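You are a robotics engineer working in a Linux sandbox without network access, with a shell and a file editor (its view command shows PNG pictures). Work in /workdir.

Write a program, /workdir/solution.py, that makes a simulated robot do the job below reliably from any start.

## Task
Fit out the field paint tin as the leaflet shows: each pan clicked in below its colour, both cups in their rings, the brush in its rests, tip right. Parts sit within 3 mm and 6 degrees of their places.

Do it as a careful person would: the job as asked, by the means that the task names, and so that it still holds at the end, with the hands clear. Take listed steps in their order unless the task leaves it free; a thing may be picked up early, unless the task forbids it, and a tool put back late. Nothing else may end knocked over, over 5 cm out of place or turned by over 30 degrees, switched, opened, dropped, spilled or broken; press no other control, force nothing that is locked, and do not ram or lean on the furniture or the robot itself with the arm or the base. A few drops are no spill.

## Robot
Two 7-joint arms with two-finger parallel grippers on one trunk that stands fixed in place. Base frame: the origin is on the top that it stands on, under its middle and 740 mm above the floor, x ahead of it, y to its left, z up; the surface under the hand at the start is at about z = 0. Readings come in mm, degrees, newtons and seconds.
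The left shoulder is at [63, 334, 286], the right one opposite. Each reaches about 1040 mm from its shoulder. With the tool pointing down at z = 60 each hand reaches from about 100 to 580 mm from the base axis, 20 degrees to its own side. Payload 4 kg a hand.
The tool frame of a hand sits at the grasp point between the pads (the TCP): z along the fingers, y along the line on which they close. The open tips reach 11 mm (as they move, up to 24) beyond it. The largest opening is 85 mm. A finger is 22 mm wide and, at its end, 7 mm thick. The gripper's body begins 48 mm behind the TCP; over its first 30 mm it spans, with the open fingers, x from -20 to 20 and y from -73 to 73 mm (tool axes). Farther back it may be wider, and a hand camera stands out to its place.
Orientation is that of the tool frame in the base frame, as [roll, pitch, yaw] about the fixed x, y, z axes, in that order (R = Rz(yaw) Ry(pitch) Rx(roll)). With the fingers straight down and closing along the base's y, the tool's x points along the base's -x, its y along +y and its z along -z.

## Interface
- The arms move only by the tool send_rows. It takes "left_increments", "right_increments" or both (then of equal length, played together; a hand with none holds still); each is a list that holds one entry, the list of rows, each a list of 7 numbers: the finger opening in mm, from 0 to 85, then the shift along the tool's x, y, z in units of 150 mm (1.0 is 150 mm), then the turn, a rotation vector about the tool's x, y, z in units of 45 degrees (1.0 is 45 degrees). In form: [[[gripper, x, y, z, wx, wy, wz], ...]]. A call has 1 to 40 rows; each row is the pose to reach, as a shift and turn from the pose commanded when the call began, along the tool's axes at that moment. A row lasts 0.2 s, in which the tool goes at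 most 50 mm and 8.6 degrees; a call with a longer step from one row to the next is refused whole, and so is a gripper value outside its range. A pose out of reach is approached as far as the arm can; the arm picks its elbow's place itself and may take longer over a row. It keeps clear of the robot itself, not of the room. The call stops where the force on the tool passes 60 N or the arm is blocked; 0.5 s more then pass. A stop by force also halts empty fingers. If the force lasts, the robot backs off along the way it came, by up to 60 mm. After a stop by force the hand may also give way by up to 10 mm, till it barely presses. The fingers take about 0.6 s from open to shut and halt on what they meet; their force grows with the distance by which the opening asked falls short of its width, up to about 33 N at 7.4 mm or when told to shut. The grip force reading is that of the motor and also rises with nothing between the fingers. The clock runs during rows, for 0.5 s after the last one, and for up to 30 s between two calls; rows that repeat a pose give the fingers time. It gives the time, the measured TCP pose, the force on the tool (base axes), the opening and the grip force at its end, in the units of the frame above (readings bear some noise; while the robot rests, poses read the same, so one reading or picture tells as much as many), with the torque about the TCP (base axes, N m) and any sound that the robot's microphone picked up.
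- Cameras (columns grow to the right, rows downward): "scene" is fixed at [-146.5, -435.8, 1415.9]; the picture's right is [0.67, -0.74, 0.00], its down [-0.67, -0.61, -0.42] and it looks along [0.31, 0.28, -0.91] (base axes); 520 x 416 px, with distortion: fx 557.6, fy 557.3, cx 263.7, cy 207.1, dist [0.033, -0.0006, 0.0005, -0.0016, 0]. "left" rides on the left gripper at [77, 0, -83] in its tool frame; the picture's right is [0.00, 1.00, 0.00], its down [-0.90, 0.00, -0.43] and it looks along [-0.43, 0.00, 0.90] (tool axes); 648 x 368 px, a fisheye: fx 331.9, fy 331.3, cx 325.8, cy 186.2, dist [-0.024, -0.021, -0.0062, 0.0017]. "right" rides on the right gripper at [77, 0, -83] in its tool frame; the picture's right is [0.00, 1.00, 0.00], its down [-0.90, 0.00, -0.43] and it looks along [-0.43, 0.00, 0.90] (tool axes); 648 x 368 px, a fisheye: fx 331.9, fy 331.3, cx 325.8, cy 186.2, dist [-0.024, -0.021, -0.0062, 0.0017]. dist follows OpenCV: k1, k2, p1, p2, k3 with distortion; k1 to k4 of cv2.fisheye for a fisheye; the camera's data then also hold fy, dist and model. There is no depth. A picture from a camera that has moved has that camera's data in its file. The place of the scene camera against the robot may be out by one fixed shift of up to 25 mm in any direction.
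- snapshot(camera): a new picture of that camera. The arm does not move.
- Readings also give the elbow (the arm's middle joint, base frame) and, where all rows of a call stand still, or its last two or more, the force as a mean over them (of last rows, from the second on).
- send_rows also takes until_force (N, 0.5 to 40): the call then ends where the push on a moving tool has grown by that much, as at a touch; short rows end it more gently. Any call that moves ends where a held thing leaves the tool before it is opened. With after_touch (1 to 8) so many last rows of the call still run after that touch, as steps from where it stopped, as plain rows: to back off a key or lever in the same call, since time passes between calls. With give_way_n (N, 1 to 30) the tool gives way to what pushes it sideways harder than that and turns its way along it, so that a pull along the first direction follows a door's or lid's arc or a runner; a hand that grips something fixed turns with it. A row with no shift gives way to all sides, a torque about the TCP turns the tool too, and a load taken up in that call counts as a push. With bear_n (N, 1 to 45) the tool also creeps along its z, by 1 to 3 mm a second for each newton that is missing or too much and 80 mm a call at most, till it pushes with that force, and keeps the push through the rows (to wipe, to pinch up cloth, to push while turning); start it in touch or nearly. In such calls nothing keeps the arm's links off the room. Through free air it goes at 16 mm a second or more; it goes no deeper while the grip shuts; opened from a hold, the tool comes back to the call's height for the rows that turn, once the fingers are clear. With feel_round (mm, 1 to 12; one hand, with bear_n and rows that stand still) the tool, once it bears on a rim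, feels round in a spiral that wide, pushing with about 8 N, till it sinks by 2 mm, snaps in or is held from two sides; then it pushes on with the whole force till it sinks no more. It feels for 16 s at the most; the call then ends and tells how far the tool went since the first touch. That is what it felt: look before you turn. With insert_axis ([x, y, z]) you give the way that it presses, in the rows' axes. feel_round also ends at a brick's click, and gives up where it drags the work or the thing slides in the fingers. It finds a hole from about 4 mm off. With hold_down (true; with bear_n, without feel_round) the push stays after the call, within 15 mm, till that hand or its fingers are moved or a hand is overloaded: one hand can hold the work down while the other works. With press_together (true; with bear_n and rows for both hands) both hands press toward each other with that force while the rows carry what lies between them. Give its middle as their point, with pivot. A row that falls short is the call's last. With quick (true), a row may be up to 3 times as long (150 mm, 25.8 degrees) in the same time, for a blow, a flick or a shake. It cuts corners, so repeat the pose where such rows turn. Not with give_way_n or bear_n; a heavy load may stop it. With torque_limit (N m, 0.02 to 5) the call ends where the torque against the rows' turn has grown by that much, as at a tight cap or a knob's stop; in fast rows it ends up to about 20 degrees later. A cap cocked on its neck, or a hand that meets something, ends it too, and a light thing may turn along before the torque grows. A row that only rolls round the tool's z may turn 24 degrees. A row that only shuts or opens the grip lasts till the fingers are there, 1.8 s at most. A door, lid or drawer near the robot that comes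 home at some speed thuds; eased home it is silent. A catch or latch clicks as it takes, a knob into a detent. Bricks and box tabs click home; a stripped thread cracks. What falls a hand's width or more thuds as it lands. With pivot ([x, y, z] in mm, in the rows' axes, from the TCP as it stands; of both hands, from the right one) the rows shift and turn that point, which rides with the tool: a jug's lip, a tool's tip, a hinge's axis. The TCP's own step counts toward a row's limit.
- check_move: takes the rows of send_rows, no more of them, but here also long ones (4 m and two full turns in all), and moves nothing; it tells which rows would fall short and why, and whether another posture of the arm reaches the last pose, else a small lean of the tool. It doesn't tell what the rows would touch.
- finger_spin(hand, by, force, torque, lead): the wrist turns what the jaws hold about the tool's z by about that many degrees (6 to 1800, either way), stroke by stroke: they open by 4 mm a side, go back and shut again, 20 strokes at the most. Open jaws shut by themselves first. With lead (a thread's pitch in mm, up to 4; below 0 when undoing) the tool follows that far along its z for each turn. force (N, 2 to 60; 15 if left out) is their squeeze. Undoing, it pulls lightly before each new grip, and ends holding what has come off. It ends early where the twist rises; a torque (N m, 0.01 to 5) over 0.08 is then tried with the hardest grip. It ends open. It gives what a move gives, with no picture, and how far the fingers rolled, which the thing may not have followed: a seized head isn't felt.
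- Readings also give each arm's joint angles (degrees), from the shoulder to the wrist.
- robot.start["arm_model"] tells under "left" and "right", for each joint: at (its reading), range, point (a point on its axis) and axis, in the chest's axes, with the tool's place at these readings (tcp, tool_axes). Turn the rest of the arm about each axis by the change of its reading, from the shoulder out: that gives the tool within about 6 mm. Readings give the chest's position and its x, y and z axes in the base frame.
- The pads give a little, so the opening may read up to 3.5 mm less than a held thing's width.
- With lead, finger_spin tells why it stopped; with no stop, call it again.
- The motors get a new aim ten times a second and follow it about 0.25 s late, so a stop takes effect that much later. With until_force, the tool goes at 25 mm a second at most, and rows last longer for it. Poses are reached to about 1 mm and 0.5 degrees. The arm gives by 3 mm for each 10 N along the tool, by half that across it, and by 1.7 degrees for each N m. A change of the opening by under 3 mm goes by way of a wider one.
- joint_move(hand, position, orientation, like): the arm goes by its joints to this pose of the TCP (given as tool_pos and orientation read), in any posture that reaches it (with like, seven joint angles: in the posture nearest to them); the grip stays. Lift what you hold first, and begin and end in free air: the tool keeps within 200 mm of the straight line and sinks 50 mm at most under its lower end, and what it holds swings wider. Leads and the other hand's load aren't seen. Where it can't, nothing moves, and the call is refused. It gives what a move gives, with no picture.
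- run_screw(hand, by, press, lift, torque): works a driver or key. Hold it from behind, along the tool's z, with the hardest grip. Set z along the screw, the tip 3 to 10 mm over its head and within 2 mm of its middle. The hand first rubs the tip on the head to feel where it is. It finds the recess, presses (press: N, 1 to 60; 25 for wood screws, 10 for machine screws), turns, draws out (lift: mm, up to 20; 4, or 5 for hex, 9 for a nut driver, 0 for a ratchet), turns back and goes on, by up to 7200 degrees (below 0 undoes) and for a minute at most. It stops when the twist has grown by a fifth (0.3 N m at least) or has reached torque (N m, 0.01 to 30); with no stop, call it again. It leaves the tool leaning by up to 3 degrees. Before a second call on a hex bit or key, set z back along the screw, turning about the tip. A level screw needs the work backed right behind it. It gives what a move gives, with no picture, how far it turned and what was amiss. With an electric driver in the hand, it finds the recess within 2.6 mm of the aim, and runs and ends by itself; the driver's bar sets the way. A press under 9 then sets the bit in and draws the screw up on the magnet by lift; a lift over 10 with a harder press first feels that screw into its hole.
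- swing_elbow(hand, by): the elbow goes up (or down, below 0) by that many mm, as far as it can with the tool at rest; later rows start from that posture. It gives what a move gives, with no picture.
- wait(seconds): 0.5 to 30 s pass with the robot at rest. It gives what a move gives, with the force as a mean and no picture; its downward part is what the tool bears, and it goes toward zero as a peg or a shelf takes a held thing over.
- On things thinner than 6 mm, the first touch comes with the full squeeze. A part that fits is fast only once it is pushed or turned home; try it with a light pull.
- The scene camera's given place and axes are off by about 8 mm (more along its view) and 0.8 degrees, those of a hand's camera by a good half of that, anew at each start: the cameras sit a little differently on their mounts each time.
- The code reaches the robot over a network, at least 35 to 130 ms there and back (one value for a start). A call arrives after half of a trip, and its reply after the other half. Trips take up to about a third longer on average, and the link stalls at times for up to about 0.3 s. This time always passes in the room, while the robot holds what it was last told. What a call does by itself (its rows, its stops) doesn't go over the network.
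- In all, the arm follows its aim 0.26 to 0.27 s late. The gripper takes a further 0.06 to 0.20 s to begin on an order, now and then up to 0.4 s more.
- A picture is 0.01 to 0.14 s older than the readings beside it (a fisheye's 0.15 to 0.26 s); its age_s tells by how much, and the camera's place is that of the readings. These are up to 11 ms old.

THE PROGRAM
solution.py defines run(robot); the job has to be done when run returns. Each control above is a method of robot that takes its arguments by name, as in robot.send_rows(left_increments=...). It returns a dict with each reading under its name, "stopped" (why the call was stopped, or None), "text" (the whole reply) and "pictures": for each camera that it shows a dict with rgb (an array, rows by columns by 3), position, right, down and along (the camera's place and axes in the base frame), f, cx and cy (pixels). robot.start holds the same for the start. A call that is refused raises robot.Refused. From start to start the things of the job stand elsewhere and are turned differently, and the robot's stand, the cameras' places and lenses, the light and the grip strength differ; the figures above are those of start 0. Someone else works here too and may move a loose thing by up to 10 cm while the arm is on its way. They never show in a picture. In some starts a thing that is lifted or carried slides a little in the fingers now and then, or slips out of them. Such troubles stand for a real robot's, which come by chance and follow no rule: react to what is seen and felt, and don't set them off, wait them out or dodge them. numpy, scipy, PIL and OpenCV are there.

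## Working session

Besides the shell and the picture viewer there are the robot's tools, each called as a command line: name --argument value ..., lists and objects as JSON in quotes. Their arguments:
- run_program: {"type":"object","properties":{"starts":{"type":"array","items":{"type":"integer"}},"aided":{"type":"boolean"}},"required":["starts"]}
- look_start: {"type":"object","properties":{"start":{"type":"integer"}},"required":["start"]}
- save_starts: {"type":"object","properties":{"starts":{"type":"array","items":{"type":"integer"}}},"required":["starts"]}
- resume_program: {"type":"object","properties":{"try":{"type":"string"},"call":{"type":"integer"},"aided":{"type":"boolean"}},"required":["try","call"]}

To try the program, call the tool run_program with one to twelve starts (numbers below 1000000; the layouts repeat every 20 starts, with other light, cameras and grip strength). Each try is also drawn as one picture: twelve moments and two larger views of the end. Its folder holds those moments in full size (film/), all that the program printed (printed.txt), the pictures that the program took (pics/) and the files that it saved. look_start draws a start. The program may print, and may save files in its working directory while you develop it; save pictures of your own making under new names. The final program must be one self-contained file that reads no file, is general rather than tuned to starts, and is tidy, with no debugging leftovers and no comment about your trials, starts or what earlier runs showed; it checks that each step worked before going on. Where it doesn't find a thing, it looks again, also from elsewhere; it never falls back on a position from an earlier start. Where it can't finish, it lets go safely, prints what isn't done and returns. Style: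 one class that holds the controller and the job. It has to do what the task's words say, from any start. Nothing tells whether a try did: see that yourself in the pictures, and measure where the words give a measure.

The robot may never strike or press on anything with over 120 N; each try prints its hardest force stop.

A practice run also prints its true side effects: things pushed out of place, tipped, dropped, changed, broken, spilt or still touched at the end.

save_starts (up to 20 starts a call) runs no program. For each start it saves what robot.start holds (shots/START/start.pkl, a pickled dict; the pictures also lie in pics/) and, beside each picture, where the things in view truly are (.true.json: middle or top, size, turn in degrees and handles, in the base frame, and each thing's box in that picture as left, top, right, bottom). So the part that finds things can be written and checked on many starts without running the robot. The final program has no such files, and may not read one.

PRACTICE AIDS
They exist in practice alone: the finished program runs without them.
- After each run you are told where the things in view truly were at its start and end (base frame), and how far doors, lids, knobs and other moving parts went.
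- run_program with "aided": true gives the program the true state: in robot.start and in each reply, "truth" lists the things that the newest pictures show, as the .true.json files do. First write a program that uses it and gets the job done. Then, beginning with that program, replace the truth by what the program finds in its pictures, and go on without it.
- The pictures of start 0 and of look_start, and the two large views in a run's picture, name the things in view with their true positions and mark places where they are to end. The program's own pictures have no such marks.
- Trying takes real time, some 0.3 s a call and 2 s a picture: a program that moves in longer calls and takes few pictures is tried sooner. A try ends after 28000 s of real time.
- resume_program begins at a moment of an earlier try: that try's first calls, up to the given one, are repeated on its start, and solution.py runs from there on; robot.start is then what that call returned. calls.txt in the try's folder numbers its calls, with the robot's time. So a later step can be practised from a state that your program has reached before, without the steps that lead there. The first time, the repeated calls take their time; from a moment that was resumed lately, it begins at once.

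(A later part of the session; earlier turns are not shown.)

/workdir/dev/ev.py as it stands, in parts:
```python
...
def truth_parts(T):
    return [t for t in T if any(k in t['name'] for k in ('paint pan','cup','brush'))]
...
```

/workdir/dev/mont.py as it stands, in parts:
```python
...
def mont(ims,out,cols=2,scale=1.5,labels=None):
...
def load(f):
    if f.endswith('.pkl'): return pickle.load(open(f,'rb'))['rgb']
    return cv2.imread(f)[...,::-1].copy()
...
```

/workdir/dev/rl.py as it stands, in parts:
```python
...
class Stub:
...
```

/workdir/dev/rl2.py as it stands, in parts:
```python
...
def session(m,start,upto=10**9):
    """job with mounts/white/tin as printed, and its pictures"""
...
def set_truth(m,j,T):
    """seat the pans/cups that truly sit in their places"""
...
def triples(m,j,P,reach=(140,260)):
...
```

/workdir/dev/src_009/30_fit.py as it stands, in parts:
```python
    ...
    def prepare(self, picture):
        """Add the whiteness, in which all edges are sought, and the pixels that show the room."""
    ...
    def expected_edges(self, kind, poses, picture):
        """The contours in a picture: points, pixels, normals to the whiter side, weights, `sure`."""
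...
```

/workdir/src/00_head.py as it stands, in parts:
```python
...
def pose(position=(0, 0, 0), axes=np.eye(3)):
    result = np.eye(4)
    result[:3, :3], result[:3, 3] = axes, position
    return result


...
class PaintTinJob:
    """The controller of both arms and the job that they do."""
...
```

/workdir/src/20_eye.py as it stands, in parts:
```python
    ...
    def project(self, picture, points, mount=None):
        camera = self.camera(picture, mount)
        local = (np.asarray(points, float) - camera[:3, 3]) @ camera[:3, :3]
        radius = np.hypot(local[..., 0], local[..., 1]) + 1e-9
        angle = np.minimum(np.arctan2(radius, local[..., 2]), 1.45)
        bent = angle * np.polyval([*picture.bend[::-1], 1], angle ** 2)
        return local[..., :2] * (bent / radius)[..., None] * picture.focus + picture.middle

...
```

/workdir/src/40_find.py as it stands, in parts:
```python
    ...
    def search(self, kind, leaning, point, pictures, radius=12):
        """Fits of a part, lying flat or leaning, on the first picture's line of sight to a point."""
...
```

run_program --starts '[117,112]' --aided true

```text
start 117: the program ran to its end; ended at 2606 s after 1068 calls; force stops 0; side effects: none; picture: runs/011_start117/film.png
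truly, at the start (base frame, mm): water cup middle [445.0, 100.0, 35.0], turned -152.0 degrees; water cup middle [460.0, -350.0, 35.0], turned -90.0 degrees; pocket brush middle [349.0, -305.0, 30.0], turned -90.0 degrees; yellow paint pan middle [320.0, 230.0, 25.0], turned -83.0 degrees; orange paint pan middle [226.0, -451.0, 25.0], turned -42.0 degrees; red paint pan middle [263.0, 294.0, 25.0], turned 37.0 degrees; pink paint pan middle [390.0, 230.0, 25.0], turned -98.0 degrees; purple paint pan middle [380.0, -380.0, 25.0], turned -86.0 degrees; blue paint pan middle [380.0, 160.0, 25.0], turned -90.0 degrees; teal paint pan middle [193.0, 160.0, 25.0], turned -19.0 degrees; green paint pan middle [273.0, -369.0, 25.0], turned -114.0 degrees; brown paint pan middle [310.0, 160.0, 25.0], turned -93.0 degrees; field paint tin lid middle [423.0, -80.0, 28.0], turned to -0.0 degrees (shut 180.0, open 0.0); field paint tin middle [305.0, -80.0, 26.0], turned -90.0 degrees; paint tin leaflet middle [623.0, 243.0, 133.0], turned -90.0 degrees; drawing board middle [345.0, -80.0, 15.0], turned -90.0 degrees
truly, at the end (base frame, mm): water cup middle [307.0, 80.0, 39.0], turned -133.0 degrees; water cup middle [425.0, -393.0, 38.0], turned 151.0 degrees; pocket brush middle [349.0, -305.0, 30.0], turned -90.0 degrees; yellow paint pan middle [322.0, 25.0, 29.0], turned -91.0 degrees; orange paint pan middle [321.0, -1.0, 29.0], turned -90.0 degrees; red paint pan middle [321.0, -27.0, 29.0], turned 90.0 degrees; pink paint pan middle [321.0, -53.0, 29.0], turned 90.0 degrees; purple paint pan middle [321.0, -79.0, 29.0], turned 90.0 degrees; blue paint pan middle [321.0, -105.0, 29.0], turned 90.0 degrees; teal paint pan middle [321.0, -131.0, 29.0], turned -90.0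 degrees; green paint pan middle [321.0, -157.0, 29.0], turned 90.0 degrees; brown paint pan middle [321.0, -183.0, 29.0], turned -90.0 degrees; field paint tin lid middle [423.0, -80.0, 28.0], turned to -0.0 degrees (shut 180.0, open 0.0); drawing board middle [345.0, -80.0, 15.0], turned -90.0 degrees; field paint tin middle [305.0, -79.0, 26.0], turned -90.0 degrees; yellow painting shirt middle [622.0, -239.0, 38.0]
truly, parts that move: field paint tin lid turns from 180 (shut) to 0 (open) degrees: -0 at the start, -0 to -0 on the way, -0 at the end
  25.] [ 0.  0. -1.]
  confirm [ 1.1 -0.3 -0. ] 0.2 10 0.72
  confirm [-0.1 -0.8 -0.1] 0.1 12 0.85
plan pan 8 1187.2 right 1 [ 403. -430.   25.] [-0.  0. -1.] lean 30 cost 51 [ 403. -429.   29.] [-1.  0.  0.]
  confirm [-0.7 -1.3 -0. ] 0.5 11 0.82
  confirm [-0.6  1.8 -0. ] 0.3 12 0.9
plan pan 8 1228.8 right 0 [ 403. -427.   29.] [-1.  0.  0.] lean 30 cost 54 [ 403. -429.   25.] [0. 0. 1.]
  confirm [ 0.8 -1.1 -0.3] 0.9 15 0.66
  confirm [0.1 1.5 0. ] 0.4 30 0.97
plan pan 8 1269.8 right None [ 403. -427.   25.] [0. 0. 1.] lean 0 cost 5
  confirm [ 0.6 -0.9 -0. ] 0.1 32 0.96
  tin [304.27 -79.97   0.39] -0.01 44.7 0.99
  press [ 0.6 -0.1 -0. ] True
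plan pan 9 1305.5 left None [309. 161.  25.] [-0.  0.  1.] lean 0 cost 2
  confirm [ 0.2  0.2 -0. ] 0.1 30 0.98
  press [ 0.9  0.7 -0.2] True
inspect ('pan 5', 0.87, [0.5, -0.1, -1.0]) ('pan 4', 0.89, [0.5, 0.2, -1.2]) [('pan 9', 0.94, [0.3, -0.0, -0.7])]
plan left cup 1367.7 left None [444. 101.  35.] [ 0. -0.  1.] lean 0 cost 2
  confirm [ 0.1 -0.2 -0. ] 0.1 24 0.9
DROP left cup [ 29. 169. 114.] 1397.2
A cup slipped out of the left hand.
  fit cup [322.  87.  47.] [-0. -0.  1.] 3 71 0.94
plan left cup 1420.5 left None [322.  87.  47.] [-0. -0.  1.] lean 0 cost 2
  confirm [-0.   0.1  0.1] 0.5 18 0.77
  press [0.4 0.1 2.7] False
  press [ 3.   0.5 -0.6] False
plan right cup 1463.3 right None [ 460. -349.   35.] [0. 0. 1.] lean 0 cost 2
  confirm [ 0.4 -0.6  0. ] 0.2 25 0.88
DROP right cup [  78. -204.  114.] 1513.7
A cup slipped out of the right hand.
  fit cup [ 360. -237.   36.] [-0. -0. -1.] 3 13 0.69
  fit cup [ 359. -235.   37.] [ 0.   0.2 -1. ] 3 15 0.79
examine cup [ 359. -235.   37.] [([362.0, -234.0, 38.0], [0.1, 0.3, -1.0], 28, 0.82), ([360.0, -233.0, 38.0], [-0.0, 0.3, -0.9], 21, 0.71)]
plan right cup 1799.7 right 1 [ 362. -234.   38.] [ 0.1  0.3 -1. ] lean 30 cost 53 [ 424. -388.   38.] [0. 1. 0.]
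  confirm [ 0.3  0.2 -0.3] 1.4 12 0.8
  confirm [ 2.3 -3.  -0. ] 4.2 -1 0.0
  fit cup [ 315. -277.   41.] [ 0. -0.  1.] 1 13 0.86
examine cup [ 315. -277.   41.] []
inspect ('pan 5', 0.87, [0.6, -0.2, -1.5]) ('left cup', 0.95, [1.7, 1.4, -0.4]) [('left cup', 0.95, [1.7, 1.4, -0.4])]
inspect ('pan 4', 0.86, [0.5, 0.2, -0.9]) ('left cup', 0.96, [1.2, 1.3, -0.4]) [('left cup', 0.96, [1.2, 1.3, -0.4])]
inspect ('pan 4', 0.88, [0.3, 0.3, -0.9]) ('left cup', 0.97, [1.0, 1.6, -0.7]) [('left cup', 0.97, [1.0, 1.6, -0.7])]
Stopped: out of practice time.
Stopped: out of practice time.
Not in place: right cup, brush.

start 112: the program ran to its end; ended at 2607 s after 851 calls; force stops 0; side effects: none; picture: runs/011_start112/film.png
truly, at the start (base frame, mm): water cup middle [460.0, 140.0, 35.0], turned -90.0 degrees; water cup middle [460.0, -400.0, 35.0], turned -90.0 degrees; pocket brush middle [349.0, -355.0, 30.0], turned -90.0 degrees; yellow paint pan middle [320.0, 180.0, 25.0], turned -83.0 degrees; orange paint pan middle [259.0, -507.0, 25.0], turned 54.0 degrees; red paint pan middle [271.0, 214.0, 25.0], turned 171.0 degrees; pink paint pan middle [390.0, 180.0, 25.0], turned -98.0 degrees; purple paint pan middle [380.0, -430.0, 25.0], turned -86.0 degrees; blue paint pan middle [424.0, 25.0, 25.0], turned 89.0 degrees; teal paint pan middle [223.0, 115.0, 25.0], turned 18.0 degrees; green paint pan middle [310.0, -430.0, 25.0], turned -82.0 degrees; brown paint pan middle [330.0, 90.0, 25.0], turned 102.0 degrees; field paint tin lid middle [423.0, -130.0, 28.0], turned to -0.0 degrees (shut 180.0, open 0.0); field paint tin middle [305.0, -130.0, 26.0], turned -90.0 degrees; drawing board middle [345.0, -130.0, 15.0], turned -90.0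 degrees; paint tin leaflet middle [630.0, 170.0, 133.0], turned -90.0 degrees
truly, at the end (base frame, mm): water cup middle [460.0, 140.0, 35.0], turned -90.0 degrees; water cup middle [460.0, -400.0, 35.0], turned -90.0 degrees; pocket brush middle [349.0, -355.0, 30.0], turned -90.0 degrees; yellow paint pan middle [322.0, -26.0, 29.0], turned 90.0 degrees; orange paint pan middle [322.0, -52.0, 29.0], turned 90.0 degrees; red paint pan middle [295.0, 34.0, 38.0], turned 10.0 degrees; pink paint pan middle [345.0, -34.0, 41.0], turned 90.0 degrees; purple paint pan middle [322.0, -130.0, 29.0], turned 90.0 degrees; blue paint pan middle [322.0, -156.0, 29.0], turned -89.0 degrees; teal paint pan middle [322.0, -182.0, 29.0], turned -90.0 degrees; green paint pan middle [322.0, -208.0, 29.0], turned -90.0 degrees; brown paint pan middle [322.0, -234.0, 29.0], turned 90.0 degrees; paint tin leaflet middle [630.0, 170.0, 133.0], turned -90.0 degrees; blue painting shirt middle [633.0, -601.0, 38.0]; washing basket middle [627.0, -590.0, 30.0], turned -90.0 degrees
truly, parts that move: field paint tin lid turns from 180 (shut) to 0 (open) degrees: -0 at the start, -0 to -0 on the way, -0 at the end
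t hand.
  fit pan [493. -17.  29.] [-0.8  0.  -0.6] 2 10 0.74
examine pan [493. -17.  29.] [([487.0, -26.0, 29.0], [-1.0, 0.0, -0.0], -9, 0.37), ([481.0, -23.0, 13.0], [-0.9, 0.0, 0.5], -14, 0.0)]
plan pan 5 1408.5 right None [ 380. -430.   25.] [-0. -0.  1.] lean 0 cost 2
  confirm [ 0.  -0.4 -0.1] 0.1 23 0.81
DROP pan 5 [14. -8. 99.] 1447.9
A pan slipped out of the right hand.
  fit pan [ 339. -133.   34.] [-0.  0.  1.] 3 87 0.97
plan pan 5 1485.8 right 0 [ 339. -133.   34.] [-0.  0.  1.] lean 0 cost 14 [ 385. -480.   25.] [0. 0. 1.]
  confirm [-0.1 -0.4 -0. ] 0.0 30 0.96
  confirm [ 0.2 -1.  -0. ] 0.1 26 0.9
plan pan 5 1553.1 right None [ 385. -481.   25.] [-0.  0.  1.] lean 0 cost 8
  confirm [ 0.1  0.4 -0.1] 0.4 31 0.97
  press [ 0.2 -0.1  0.3] True
plan pan 6 1599.9 left None [424.  25.  25.] [-0. -0.  1.] lean 0 cost 2
  confirm [ 0.4  0.3 -0. ] 0.3 32 0.98
A pan slipped out of the left hand.
  fit pan [425.  26.  25.] [-0.  0.  1.] 3 80 0.94
plan pan 6 1652.2 left None [425.  26.  25.] [-0.  0.  1.] lean 0 cost 14
  confirm [-0.4 -0.1 -0. ] 0.2 32 0.98
  press [ 0.1 -0.1 -0.2] True
plan pan 7 1720.7 left None [223. 115.  25.] [-0. -0.  1.] lean 0 cost 7
  confirm [0.1 0.2 0.1] 0.2 30 0.96
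DROP pan 7 [-14.  62. 115.] 1758.5
A pan slipped out of the left hand.
  fit pan [288. -71.  34.] [-0.9 -0.   0.5] 3 42 0.71
examine pan [288. -71.  34.] [([288.0, -71.0, 34.0], [-0.9, -0.0, 0.5], 40, 0.71), ([282.0, -72.0, 36.0], [-1.0, -0.0, -0.0], 11, 0.49)]
plan pan 7 1929.5 left 0 [288. -71.  34.] [-0.9 -0.   0.5] lean 46 cost 42 [385. 200.  25.] [0. 0. 1.]
  confirm [0. 0. 0.] 0.8 14 0.61
  confirm [ 0.3 -0.6  0. ] 0.4 29 0.96
plan pan 7 1981.5 left None [385. 200.  25.] [ 0. -0.  1.] lean 0 cost -1
  confirm [0.1 0.2 0. ] 0.1 32 0.98
  press [-0.1 -0.4  0.4] True
plan pan 8 2005.6 right None [ 310. -430.   25.] [-0. -0.  1.] lean 0 cost 3
  confirm [ 0.  -0.8 -0.1] 0.3 25 0.86
  press [ 0.2 -0.8 -0. ] True
plan pan 9 2046.0 left None [330.  90.  25.] [-0.  0.  1.] lean 0 cost 1
  confirm [ 0.2 -0.1  0. ] 0.7 32 0.98
  press [ 0.3 -0.   1.9] True
inspect ('pan 1', 0.59, [0.6, -0.1, -0.3]) ('pan 1', 0.59, [0.6, -0.1, -0.3]) [('pan 9', 0.92, [0.5, -0.0, 0.0])]
  fit pan [493. -21.  31.] [-0.8 -0.  -0.6] 2 8 0.65
examine pan [493. -21.  31.] [([487.0, -27.0, 12.0], [-1.0, 0.0, 0.3], -16, 0.0), ([490.0, -27.0, 11.0], [-1.0, 0.0, 0.0], -20, 0.0)]
Stopped: out of practice time.
Stopped: out of practice time.
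Not in place: pan 3, pan 4, left cup, right cup, brush.
```

```bash
cd /workdir; ls -la runs/011*/log.pkl; sed -n '14,200p' runs/011_start117/printed.txt | grep -v "^  press\|^  confirm" | cut -c1-210 | head -60; echo; sed -n '14,200p' runs/011_start112/printed.txt | cut -c1-210 | head -90
```

```text
-rw-r--r-- 1 agent agent 73323261 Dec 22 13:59 runs/011_start112/log.pkl
-rw-r--r-- 1 agent agent 83256809 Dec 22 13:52 runs/011_start117/log.pkl
  fit pan [309. 161.  25.] [-0.  0.  1.] 3 46 0.96
plan pan 1 124.0 left None [319. 231.  25.] [0. 0. 1.] lean 0 cost 1
DROP pan 1 [  3. 212. 110.] 155.9
A pan slipped out of the left hand.
  fit pan [311. 139.  29.] [-1.  0.  0.] 3 30 0.89
examine pan [311. 139.  29.] [([310.0, 139.0, 29.0], [-1.0, 0.0, 0.0], 39, 0.84), ([310.0, 139.0, 29.0], [-1.0, -0.0, -0.0], 23, 0.82)]
plan pan 1 201.8 left 1 [310. 139.  29.] [-1.  0.  0.] lean 0 cost 26 [464. 271.  29.] [-1.  0.  0.]
plan pan 1 226.8 left 0 [463. 271.  29.] [-1.  0. -0.] lean 30 cost 48 [464. 271.  25.] [0. 0. 1.]
plan pan 1 260.7 left None [463. 272.  25.] [-0.  0.  1.] lean 0 cost 2
plan pan 2 288.5 right None [ 226. -450.   25.] [-0.  0.  1.] lean 10 cost 19
plan pan 3 328.9 left None [262. 294.  25.] [0. 0. 1.] lean 10 cost 20
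plan pan 4 368.5 left None [389. 231.  25.] [ 0. -0.  1.] lean 0 cost 3
DROP pan 4 [ 55. 157. 108.] 385.6
A pan slipped out of the left hand.
  fit pan [354.  76.  25.] [0. 0. 1.] 3 83 0.98
plan pan 4 403.8 left 0 [354.  76.  25.] [0. 0. 1.] lean 0 cost 45 [403. 251.  25.] [0. 0. 1.]
plan pan 4 454.2 left None [403. 252.  25.] [-0.  0.  1.] lean 0 cost 8
plan pan 5 501.8 right None [ 380. -379.   25.] [ 0. -0.  1.] lean 0 cost 2
DROP pan 5 [ 39. -84. 112.] 535.4
A pan slipped out of the right hand.
  fit pan [ 303. -161.   34.] [-0. -0.  1.] 3 78 0.87
plan pan 5 557.2 right None [ 303. -161.   34.] [-0. -0.  1.] lean 0 cost 0
plan pan 6 593.9 left None [379. 161.  25.] [-0. -0.  1.] lean 0 cost 2
DROP pan 6 [ 35. 119. 114.] 628.2
A pan slipped out of the left hand.
  fit pan [390.   6.  40.] [-1.  0.  0.] 3 27 0.79
  fit pan [390.   6.  40.] [-1.  0.  0.] 3 27 0.79
  fit pan [390.   6.  40.] [-1.  0.  0.] 3 22 0.79
  fit pan [390.   6.  40.] [-1.  0.  0.] 3 23 0.79
examine pan [390.   6.  40.] [([390.0, 6.0, 40.0], [-1.0, 0.0, -0.0], 43, 0.9), ([389.0, 6.0, 40.0], [-1.0, -0.0, -0.0], 34, 0.89)]
plan pan 6 704.8 left 0 [390.   6.  40.] [-1.  0. -0.] lean 30 cost 60 [403. 211.  25.] [0. 0. 1.]
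plan pan 6 742.9 left None [402. 212.  25.] [0. 0. 1.] lean 0 cost 5
plan pan 7 774.1 left None [192. 161.  25.] [0. 0. 1.] lean 10 cost 16
DROP pan 7 [-38.  64. 100.] 819.7
A pan slipped out of the left hand.
  fit pan [265.  -0.  34.] [-0.   0.3  1. ] 3 53 0.79
  fit pan [265.  -0.  34.] [-0.   0.3  1. ] 3 53 0.79
  fit pan [265.  -0.  34.] [-0.   0.3  1. ] 3 53 0.79
examine pan [265.  -0.  34.] [([265.0, 0.0, 34.0], [-0.0, 0.3, 0.9], 58, 0.84), ([265.0, 0.0, 34.0], [-0.0, 0.3, 0.9], 57, 0.83)]
plan pan 7 894.9 left 0 [265.   0.  34.] [-0.   0.3  0.9] lean 18 cost 24 [403. 211.  25.] [0. 0. 1.]
plan pan 7 947.5 left None [402. 213.  25.] [-0. -0.  1.] lean 0 cost 8
plan pan 8 976.7 right None [ 273. -368.   26.] [ 0. -0.  1.] lean 15 cost 35
DROP pan 8 [  9. -99. 102.] 1010.9
A pan slipped out of the right hand.
  fit pan [ 333. -190.   33.] [-0. -0. -1.] 3 27 0.77
  fit pan [ 333. -191.   32.] [ 0.  0. -1.] 3 26 0.81
examine pan [ 333. -191.   32.] [([333.0, -191.0, 31.0], [-0.1, 0.0, -1.0], 28, 0.8), ([333.0, -191.0, 31.0], [-0.1, 0.0, -1.0], 28, 0.8)]
plan pan 8 1070.7 right 2 [ 333. -191.   31.] [-0.1  0.  -1. ] lean 4 cost 61 [ 403. -429.   25.] [ 0.  0. -1.]
A pan slipped out of the right hand.
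  fit pan [ 335. -194.   33.] [ 0. -0. -1.] 3 27 0.72
  fit pan [ 335. -194.   31.] [-0.  0. -1.] 3 28 0.75
  fit pan [ 335. -194.   33.] [ 0. -0. -1.] 3 26 0.7
  fit pan [ 335. -193.   32.] [-0. -0. -1.] 3 39 0.89
examine pan [ 335. -193.   32.] [([335.0, -193.0, 32.0], [-0.0, -0.0, -1.0], 32, 0.8), ([335.0, -194.0, 32.0], [-0.0, -0.0, -1.0], 32, 0.87)]
plan pan 8 1147.1 right 2 [ 335. -193.   32.] [-0. -0. -1.] lean 0 cost 54 [ 403. -429.   25.] [ 0.  0. -1.]
plan pan 8 1187.2 right 1 [ 403. -430.   25.] [-0.  0. -1.] lean 30 cost 51 [ 403. -429.   29.] [-1.  0.  0.]
plan pan 8 1228.8 right 0 [ 403. -427.   29.] [-1.  0.  0.] lean 30 cost 54 [ 403. -429.   25.] [0. 0. 1.]
plan pan 8 1269.8 right None [ 403. -427.   25.] [0. 0. 1.] lean 0 cost 5
  tin [304.27 -79.97   0.39] -0.01 44.7 0.99
plan pan 9 1305.5 left None [309. 161.  25.] [-0.  0.  1.] lean 0 cost 2

  fit pan [424.  25.  25.] [-0. -0.  1.] 3 48 0.96
plan pan 1 118.2 left None [320. 180.  25.] [ 0. -0.  1.] lean 0 cost 1
  confirm [0.2 0.2 0. ] 0.1 32 0.98
pick failed None 0.0
  fit pan [350. 226.  25.] [-0. -0.  1.] 3 77 0.94
plan pan 1 167.5 left None [350. 226.  25.] [-0. -0.  1.] lean 0 cost 1
  confirm [-0.   0.2  0.1] 0.5 32 0.98
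DROP pan 1 [ 23. 239. 109.] 200.6
A pan slipped out of the left hand.
  fit pan [316. 151.  24.] [-0.  0. -1.] 3 19 0.69
  fit pan [317. 150.  25.] [ 0. -0. -1.] 3 24 0.79
  fit pan [492. -18.  31.] [-0.8 -0.  -0.6] 2 7 0.71
examine pan [317. 150.  25.] [([317.0, 150.0, 25.0], [0.0, 0.0, -1.0], 24, 0.73)]
plan pan 1 278.2 left 1 [317. 150.  25.] [ 0.  0. -1.] lean 45 cost 58 [465. 220.  29.] [-1.  0.  0.]
  confirm [-0.1  0.7 -0.1] 0.4 11 0.85
  confirm [ 0.1 -3.4 -0. ] 1.4 8 0.85
plan pan 1 313.2 left 0 [465. 217.  29.] [-1.  0.  0.] lean 30 cost 51 [325. 160.  25.] [0. 0. 1.]
  confirm [ 0.2  3.5 -0.2] 0.2 23 0.84
  confirm [ 0.4  0.6 -0. ] 0.2 28 0.96
plan pan 1 349.1 left None [325. 161.  25.] [0. 0. 1.] lean 0 cost -1
  confirm [ 0.1 -0.1 -0. ] 0.2 32 0.97
  press [ 0.1 -0.5  0.2] True
plan pan 2 374.4 right None [ 259. -507.   25.] [-0. -0.  1.] lean 0 cost 0
  confirm [-0.  -0.5 -0.1] 0.3 24 0.82
  press [ 0.2 -0.6 -0.1] True
plan pan 3 417.3 left None [271. 214.  25.] [ 0. -0.  1.] lean 5 cost 10
  confirm [-0.1  0.4  0. ] 0.1 33 0.98
DROP pan 3 [  1. 142. 112.] 461.5
A pan slipped out of the left hand.
examine pan [492. -18.  31.] [([488.0, -29.0, 29.0], [-1.0, -0.0, -0.0], -7, 0.41), ([485.0, -30.0, 40.0], [-1.0, 0.0, 0.0], -15, 0.3)]
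plan pan 4 916.8 left None [390. 180.  25.] [ 0. -0.  1.] lean 0 cost 3
  confirm [ 0.4  0.2 -0. ] 0.1 32 0.98
DROP pan 4 [ 48.  76. 103.] 955.4
A pan slipped out of the left hand.
  fit pan [493. -17.  29.] [-0.8  0.  -0.6] 2 10 0.74
examine pan [493. -17.  29.] [([487.0, -26.0, 29.0], [-1.0, 0.0, -0.0], -9, 0.37), ([481.0, -23.0, 13.0], [-0.9, 0.0, 0.5], -14, 0.0)]
plan pan 5 1408.5 right None [ 380. -430.   25.] [-0. -0.  1.] lean 0 cost 2
  confirm [ 0.  -0.4 -0.1] 0.1 23 0.81
DROP pan 5 [14. -8. 99.] 1447.9
A pan slipped out of the right hand.
  fit pan [ 339. -133.   34.] [-0.  0.  1.] 3 87 0.97
plan pan 5 1485.8 right 0 [ 339. -133.   34.] [-0.  0.  1.] lean 0 cost 14 [ 385. -480.   25.] [0. 0. 1.]
  confirm [-0.1 -0.4 -0. ] 0.0 30 0.96
  confirm [ 0.2 -1.  -0. ] 0.1 26 0.9
plan pan 5 1553.1 right None [ 385. -481.   25.] [-0.  0.  1.] lean 0 cost 8
  confirm [ 0.1  0.4 -0.1] 0.4 31 0.97
  press [ 0.2 -0.1  0.3] True
plan pan 6 1599.9 left None [424.  25.  25.] [-0. -0.  1.] lean 0 cost 2
  confirm [ 0.4  0.3 -0. ] 0.3 32 0.98
A pan slipped out of the left hand.
  fit pan [425.  26.  25.] [-0.  0.  1.] 3 80 0.94
plan pan 6 1652.2 left None [425.  26.  25.] [-0.  0.  1.] lean 0 cost 14
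  confirm [-0.4 -0.1 -0. ] 0.2 32 0.98
  press [ 0.1 -0.1 -0.2] True
plan pan 7 1720.7 left None [223. 115.  25.] [-0. -0.  1.] lean 0 cost 7
  confirm [0.1 0.2 0.1] 0.2 30 0.96
DROP pan 7 [-14.  62. 115.] 1758.5
A pan slipped out of the left hand.
  fit pan [288. -71.  34.] [-0.9 -0.   0.5] 3 42 0.71
examine pan [288. -71.  34.] [([288.0, -71.0, 34.0], [-0.9, -0.0, 0.5], 40, 0.71), ([282.0, -72.0, 36.0], [-1.0, -0.0, -0.0], 11, 0.49)]
plan pan 7 1929.5 left 0 [288. -71.  34.] [-0.9 -0.   0.5] lean 46 cost 42 [385. 200.  25.] [0. 0. 1.]
  confirm [0. 0. 0.] 0.8 14 0.61
  confirm [ 0.3 -0.6  0. ] 0.4 29 0.96
plan pan 7 1981.5 left None [385. 200.  25.] [ 0. -0.  1.] lean 0 cost -1
  confirm [0.1 0.2 0. ] 0.1 32 0.98
  press [-0.1 -0.4  0.4] True
plan pan 8 2005.6 right None [ 310. -430.   25.] [-0. -0.  1.] lean 0 cost 3
  confirm [ 0.  -0.8 -0.1] 0.3 25 0.86
  press [ 0.2 -0.8 -0. ] True
plan pan 9 2046.0 left None [330.  90.  25.] [-0.  0.  1.] lean 0 cost 1
  confirm [ 0.2 -0.1  0. ] 0.7 32 0.98
  press [ 0.3 -0.   1.9] True
inspect ('pan 1', 0.59, [0.6, -0.1, -0.3]) ('pan 1', 0.59, [0.6, -0.1, -0.3]) [('pan 9', 0.92, [0.5, -0.0, 0.0])]
  fit pan [493. -21.  31.] [-0.8 -0.  -0.6] 2 8 0.65
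examine pan [493. -21.  31.] [([487.0, -27.0, 12.0], [-1.0, 0.0, 0.3], -16, 0.0), ([490.0, -27.0, 11.0], [-1.0, 0.0, 0.0], -20, 0.0)]
Stopped: out of practice time.
Stopped: out of practice time.
Not in place: pan 3, pan 4, left cup, right cup, brush.
```

```bash
cd /workdir/dev; python moves.py ../runs/011_start117 ../runs/011_start112 | cut -c1-200
```

```text
== ../runs/011_start117
   64 -> 65 send_rows 154.5 yellow paint pan [312. 130.  89.] -> [311. 138.  29.] tilt 11 90 was held hands [47, 765]
   186 -> 187 send_rows 384.0 pink paint pan [355.  71.  87.] -> [354.  76.  25.] tilt 19 0 was held hands [43, 705]
   242 -> 243 send_rows 533.9 purple paint pan [ 348. -161.   91.] -> [ 303. -161.   34.] tilt 16 0 was held hands [468, 50]
   280 -> 281 send_rows 626.6 blue paint pan [339.  37.  92.] -> [391.   5.  41.] tilt 5 90 was held hands [49, 672]
   350 -> 351 send_rows 818.3 teal paint pan [261.  -9.  79.] -> [266.  -1.  34.] tilt 13 18 was held hands [56, 639]
   415 -> 416 send_rows 1009.3 green paint pan [ 313. -176.   77.] -> [ 333. -191.   34.] tilt 16 180 was held hands [489, 49]
   573 -> 574 send_rows 1395.3 water cup0 [332.  89.  91.] -> [323.  86.  47.] tilt 2 0 was held hands [50, 724]
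   616 -> 617 send_rows 1511.7 water cup1 [ 379. -292.   92.] -> [ 361. -236.   38.] tilt 26 171 was held hands [593, 55]
== ../runs/011_start112
   58 -> 59 send_rows 139.6 yellow paint pan [320. 180.  25.] -> [350. 226.  25.] tilt 0 0 FREE hands [48, 827]
   84 -> 85 send_rows 199.0 yellow paint pan [330. 111.  87.] -> [316. 151.  25.] tilt 8 180 was held hands [53, 746]
   190 -> 191 send_rows 459.9 red paint pan [302.  15.  90.] -> [295.  34.  38.] tilt 12 56 was held hands [53, 654]
   331 -> 332 send_rows 953.4 pink paint pan [351. -51.  81.] -> [344. -34.  41.] tilt 9 141 was held hands [52, 588]
   470 -> 471 send_rows 1446.3 purple paint pan [ 321. -138.   75.] -> [ 339. -134.   34.] tilt 6 0 was held hands [453, 52]
   523 send_rows 1629.8 [] stopped in row 9 (left hand): the held thing left the tool; the commanded pose is now the 
   563 -> 564 send_rows 1757.1 teal paint pan [289. -62.  93.] -> [287. -71.  34.] tilt 14 59 was held hands [55, 580]
```

```bash
cd /workdir/dev; cat > t_drop.py <<'EOF'
"""cache the three views after each drop, with the true loose part"""
from rl2 import *
import os
m=load(); out=pickle.load(open('drops.pkl','rb')) if os.path.exists('drops.pkl') else {}
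for run in sys.argv[1:]:
    j,P=session(m,'/workdir/runs/'+run); done=[]
    for x,V in triples(m,j,P):
        T=list({str(t['centre']):t for p in V for t in p.truth}.values()); set_truth(m,j,T)
        loose=[t for t in truth_parts(T) if not any(np.linalg.norm(t['centre']-q.pose[:3,3])<3 for q in j.parts)]
        near=sorted([t for t in loose if np.linalg.norm((t['centre']-x)[:2])<75],key=lambda t:np.linalg.norm((t['centre']-x)[:2]))
        key=(str(near[0]['centre']) if near else None,tuple((x/15).round()))
        if key in done: continue
        done.append(key)
        for p in V: p.slopes=None
        out[run[:3]+run[-4:],V[0].call]=dict(x=x,V=[{k:(v if k!='rgb' else cv2.imencode('.png',v.astype(np.uint8))[1]) for k,v in vars(p).items() if k not in('whiteness','seen')} for p in V],T=T,near=near,tin=j.tin,mount=j.mount,white=j.white,swatch=[p.swatch for p in j.places],start={k:v for k,v in j.robot.start.items() if k!='pictures'})
        print(run,V[0].call,x.round(),[(t['name'],t['centre'],t['tilt']) for t in near[:1]])
pickle.dump(out,open('drops.pkl','wb'))
EOF
cat > dr.py <<'EOF'
from rl2 import *
D=pickle.load(open('/workdir/dev/drops.pkl','rb'))
def case(m,key):
    d=D[key]; j=m.PaintTinJob(Stub(d['start'])); j.tin=d['tin']; j.mount=d['mount']; j.white=d['white']
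    for p,s in zip(j.places,d['swatch']): p.swatch=s
    V=[j.prepare(m.Record(**dict(v,rgb=cv2.imdecode(v['rgb'],1).astype(np.float32)))) for v in d['V']]
    set_truth(m,j,d['T'])
    for q in j.parts: q.certain=True
    return j,V,d
def crop(j,p,w,parts=(),r=55,s=4):
    c=j.project(p,w); im=cv2.resize(cv2.getRectSubPix(u8(p),(2*r+1,2*r+1),tuple(map(float,c))),None,fx=s,fy=s,interpolation=cv2.INTER_CUBIC)
    for q in parts:
        _,px,_,wt,sure=j.expected_edges(q.kind,q.pose[None],p)
        for u,k in zip(px[0][wt[0]>.02],sure[0][wt[0]>.02]): cv2.circle(im,tuple(((u-c+r+.5)*s).round().astype(int).tolist()),1,(255,0,255) if k else (0,255,0),-1)
    return im
def kind_of(t): return 'pan' if ' pan' in t['name'] else 'cup' if 'cup' in t['name'] else 'brush'
EOF
python t_drop.py 011_start117 011_start112 010_start107 010_start114 010_start108 010_start111; ls -la drops.pkl
```

```text
011_start117 71 [307.  85.  28.] [('yellow paint pan', [311.0, 138.0, 29.0], 90)]
011_start117 82 [307. 138.  32.] [('yellow paint pan', [311.0, 138.0, 29.0], 90)]
011_start117 193 [342.  28.  28.] [('pink paint pan', [354.0, 76.0, 25.0], 0)]
011_start117 249 [ 337. -116.   37.] [('purple paint pan', [303.0, -161.0, 34.0], 0)]
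011_start117 287 [328.  -5.  32.] [('blue paint pan', [391.0, 5.0, 41.0], 90)]
011_start117 296 [387.   6.  44.] [('blue paint pan', [391.0, 5.0, 41.0], 90)]
011_start117 357 [275. -49.  32.] [('teal paint pan', [266.0, -1.0, 34.0], 18)]
011_start117 366 [262.  -0.  38.] [('teal paint pan', [266.0, -1.0, 34.0], 18)]
011_start117 422 [ 322. -133.   37.] [('green paint pan', [333.0, -191.0, 34.0], 180)]
011_start117 431 [ 334. -195.   30.] [('green paint pan', [333.0, -191.0, 34.0], 180)]
011_start117 455 [ 333. -190.   37.] [('green paint pan', [335.0, -194.0, 34.0], 180)]
011_start117 464 [ 333. -195.   39.] [('green paint pan', [335.0, -194.0, 34.0], 180)]
011_start117 580 [284.  81.  27.] [('water cup', [323.0, 86.0, 47.0], 0)]
011_start117 623 [ 342. -265.   37.] [('water cup', [361.0, -236.0, 38.0], 171)]
011_start117 659 [ 303. -163.   42.] []
011_start117 669 [300.   6.  34.] [('water cup', [307.0, 80.0, 39.0], 0)]
011_start117 679 [ 416. -141.   37.] []
011_start117 690 [415. -19.  34.] []
011_start117 719 [ 361. -240.   35.] [('water cup', [361.0, -236.0, 38.0], 171)]
011_start117 749 [ 420. -390.   29.] [('water cup', [425.0, -393.0, 38.0], 91)]
011_start117 761 [ 313. -280.   45.] [('pocket brush', [349.0, -305.0, 30.0], 90)]
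011_start112 67 [319. 181.  25.] [('yellow paint pan', [350.0, 226.0, 25.0], 0)]
011_start112 91 [323.  68.  25.] [('brown paint pan', [330.0, 89.0, 25.0], 0)]
011_start112 102 [315. 151.  25.] [('yellow paint pan', [316.0, 151.0, 25.0], 180)]
011_start112 197 [310. -28.  26.] [('red paint pan', [295.0, 34.0, 38.0], 56)]
011_start112 206 [491. -18.  32.] []
011_start112 243 [304. -44.  31.] []
011_start112 253 [ 303. -215.   30.] []
011_start112 264 [419. -69.  30.] []
011_start112 275 [ 418. -190.   29.] []
011_start112 338 [341. -93.  26.] [('pink paint pan', [344.0, -34.0, 41.0], 141)]
011_start112 383 [304. -44.  30.] [('pink paint pan', [344.0, -34.0, 41.0], 141)]
011_start112 477 [313. -95.  26.] [('purple paint pan', [339.0, -134.0, 34.0], 0)]
011_start112 528 [424.  27.  25.] [('blue paint pan', [424.0, 26.0, 25.0], 0)]
011_start112 570 [ 304. -104.   26.] [('teal paint pan', [287.0, -71.0, 34.0], 59)]
011_start112 606 [304. -44.  30.] [('teal paint pan', [287.0, -71.0, 34.0], 59)]
011_start112 616 [287. -69.  34.] [('teal paint pan', [287.0, -71.0, 34.0], 59)]
011_start112 738 [304. -44.  30.] [('pink paint pan', [345.0, -34.0, 41.0], 142)]
010_start107 99 [105. 185.   9.] [('red paint pan', [104.0, 184.0, 11.0], 90)]
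010_start107 108 [120.  74.  12.] [('teal paint pan', [118.0, 72.0, 11.0], 90)]
010_start107 165 [ 407. -242.   35.] [('orange paint pan', [420.0, -304.0, 25.0], 0)]
010_start114 93 [118.  75.  18.] [('red paint pan', [120.0, 74.0, 17.0], 49)]
010_start114 189 [114. -24.  13.] [('teal paint pan', [113.0, -28.0, 11.0], 90)]
010_start114 300 [445.  24.  38.] [('water cup', [448.0, 23.0, 35.0], 0)]
010_start114 351 [ 254. -337.   22.] []
010_start114 364 [ 253. -337.   38.] []
010_start108 91 [177. 373.   9.] [('red paint pan', [178.0, 372.0, 11.0], 90)]
010_start111 75 [ 109. -495.    5.] [('orange paint pan', [109.0, -501.0, 11.0], 90)]
010_start111 325 [ 254. -333.   21.] []
010_start111 338 [ 253. -333.   36.] []
-rw-r--r-- 1 agent agent 52509275 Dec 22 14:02 drops.pkl
```

```bash
cd /workdir/dev; cat > t_view.py <<'EOF'
from dr import *
m=load(); ims=[];lab=[]
for a in sys.argv[1:]:
    r,c=a.split(':'); key=[k for k in D if k[0].endswith(r) and k[1]==int(c)][0]
    j,V,d=case(m,key); t=d['near'][0]; w=np.array(t['centre'],float); kind=kind_of(t)
    fits=[f for l in (False,True) for f in j.search(kind,l,w,V,10)]
    fits.sort(key=lambda f:-f.evidence)
    print(key,t['name'],t['centre'],t['tilt'])
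    for f in fits[:3]: print('   ',f.pose[:3,3].round(1),f.pose[2,:3].round(2),'tilt %d ev %.0f sh %.2f'%(np.degrees(np.arccos(f.pose[2,2])),f.evidence,f.share))
    ims+=[crop(j,p,w,fits[:1],52,3) for p in V]; lab+=[a]*3
mont(ims,'/workdir/view/a.png',6,1.0,lab)
EOF
python t_view.py 112:197 112:338 112:383 117:623 117:719 117:749 112:570 117:422
```

```text
('011t112', 197) red paint pan [295.0, 34.0, 38.0] 56
    [295.4  34.   36.3] [-0.83  0.19  0.53] tilt 58 ev 17 sh 0.51
    [295.1  34.1  36.6] [-0.84 -0.23 -0.49] tilt 119 ev 9 sh 0.83
    [290.7  32.4  29.1] [-1.  0. -0.] tilt 90 ev 1 sh 0.43
('011t112', 338) pink paint pan [344.0, -34.0, 41.0] 141
    [344.  -33.9  40. ] [-0.03  0.59 -0.81] tilt 144 ev 18 sh 0.60
    [343.9 -33.9  39.8] [-0.03  0.58 -0.81] tilt 144 ev 17 sh 0.60
    [344.  -33.8  40. ] [-0.05  0.65 -0.76] tilt 139 ev 14 sh 0.55
('011t112', 383) pink paint pan [344.0, -34.0, 41.0] 141
    [344.7 -34.2  40.6] [-0.02  0.64 -0.77] tilt 140 ev 23 sh 0.65
    [343.7 -34.3  41.2] [-0.    0.57 -0.82] tilt 144 ev 11 sh 0.52
    [344.  -34.5  42.3] [ 0.01  0.53 -0.85] tilt 147 ev 7 sh 0.48
('011t117', 623) water cup [361.0, -236.0, 38.0] 171
    [ 360.2 -236.5   35.6] [ 0. -0. -1.] tilt 179 ev 4 sh 0.45
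    [ 359.  -234.2   38.8] [-0.03  0.23 -0.97] tilt 166 ev 4 sh 0.44
('011t117', 719) water cup [361.0, -236.0, 38.0] 171
    [ 361.2 -234.    37.8] [ 0.    0.27 -0.96] tilt 164 ev 28 sh 0.84
    [ 362.  -233.7   38.4] [ 0.05  0.3  -0.95] tilt 162 ev 25 sh 0.78
    [ 360.5 -236.5   35.2] [-0. -0. -1.] tilt 179 ev 16 sh 0.61
('011t117', 749) water cup [425.0, -393.0, 38.0] 91
    [ 424.7 -392.    38.3] [-0.  1.  0.] tilt 89 ev 4 sh 0.40
    [ 424.6 -391.8   38.3] [-0.    1.   -0.01] tilt 90 ev 3 sh 0.37
('011t112', 570) teal paint pan [287.0, -71.0, 34.0] 59
    [287.7 -71.1  33.6] [-0.86 -0.01  0.51] tilt 59 ev 32 sh 0.57
    [281.9 -71.4  36.6] [-1.  0. -0.] tilt 90 ev 6 sh 0.40
    [281.4 -71.3  33.9] [-1. -0.  0.] tilt 89 ev 5 sh 0.39
('011t117', 422) green paint pan [333.0, -191.0, 34.0] 180
    [ 333.2 -190.7   32.1] [-0.03 -0.01 -1.  ] tilt 178 ev 27 sh 0.83
    [ 333.  -191.2   32.9] [ 0.01  0.   -1.  ] tilt 179 ev 20 sh 0.65
    [ 332.4 -189.9   34.1] [-0.17 -0.03 -0.99] tilt 170 ev 20 sh 0.76
```

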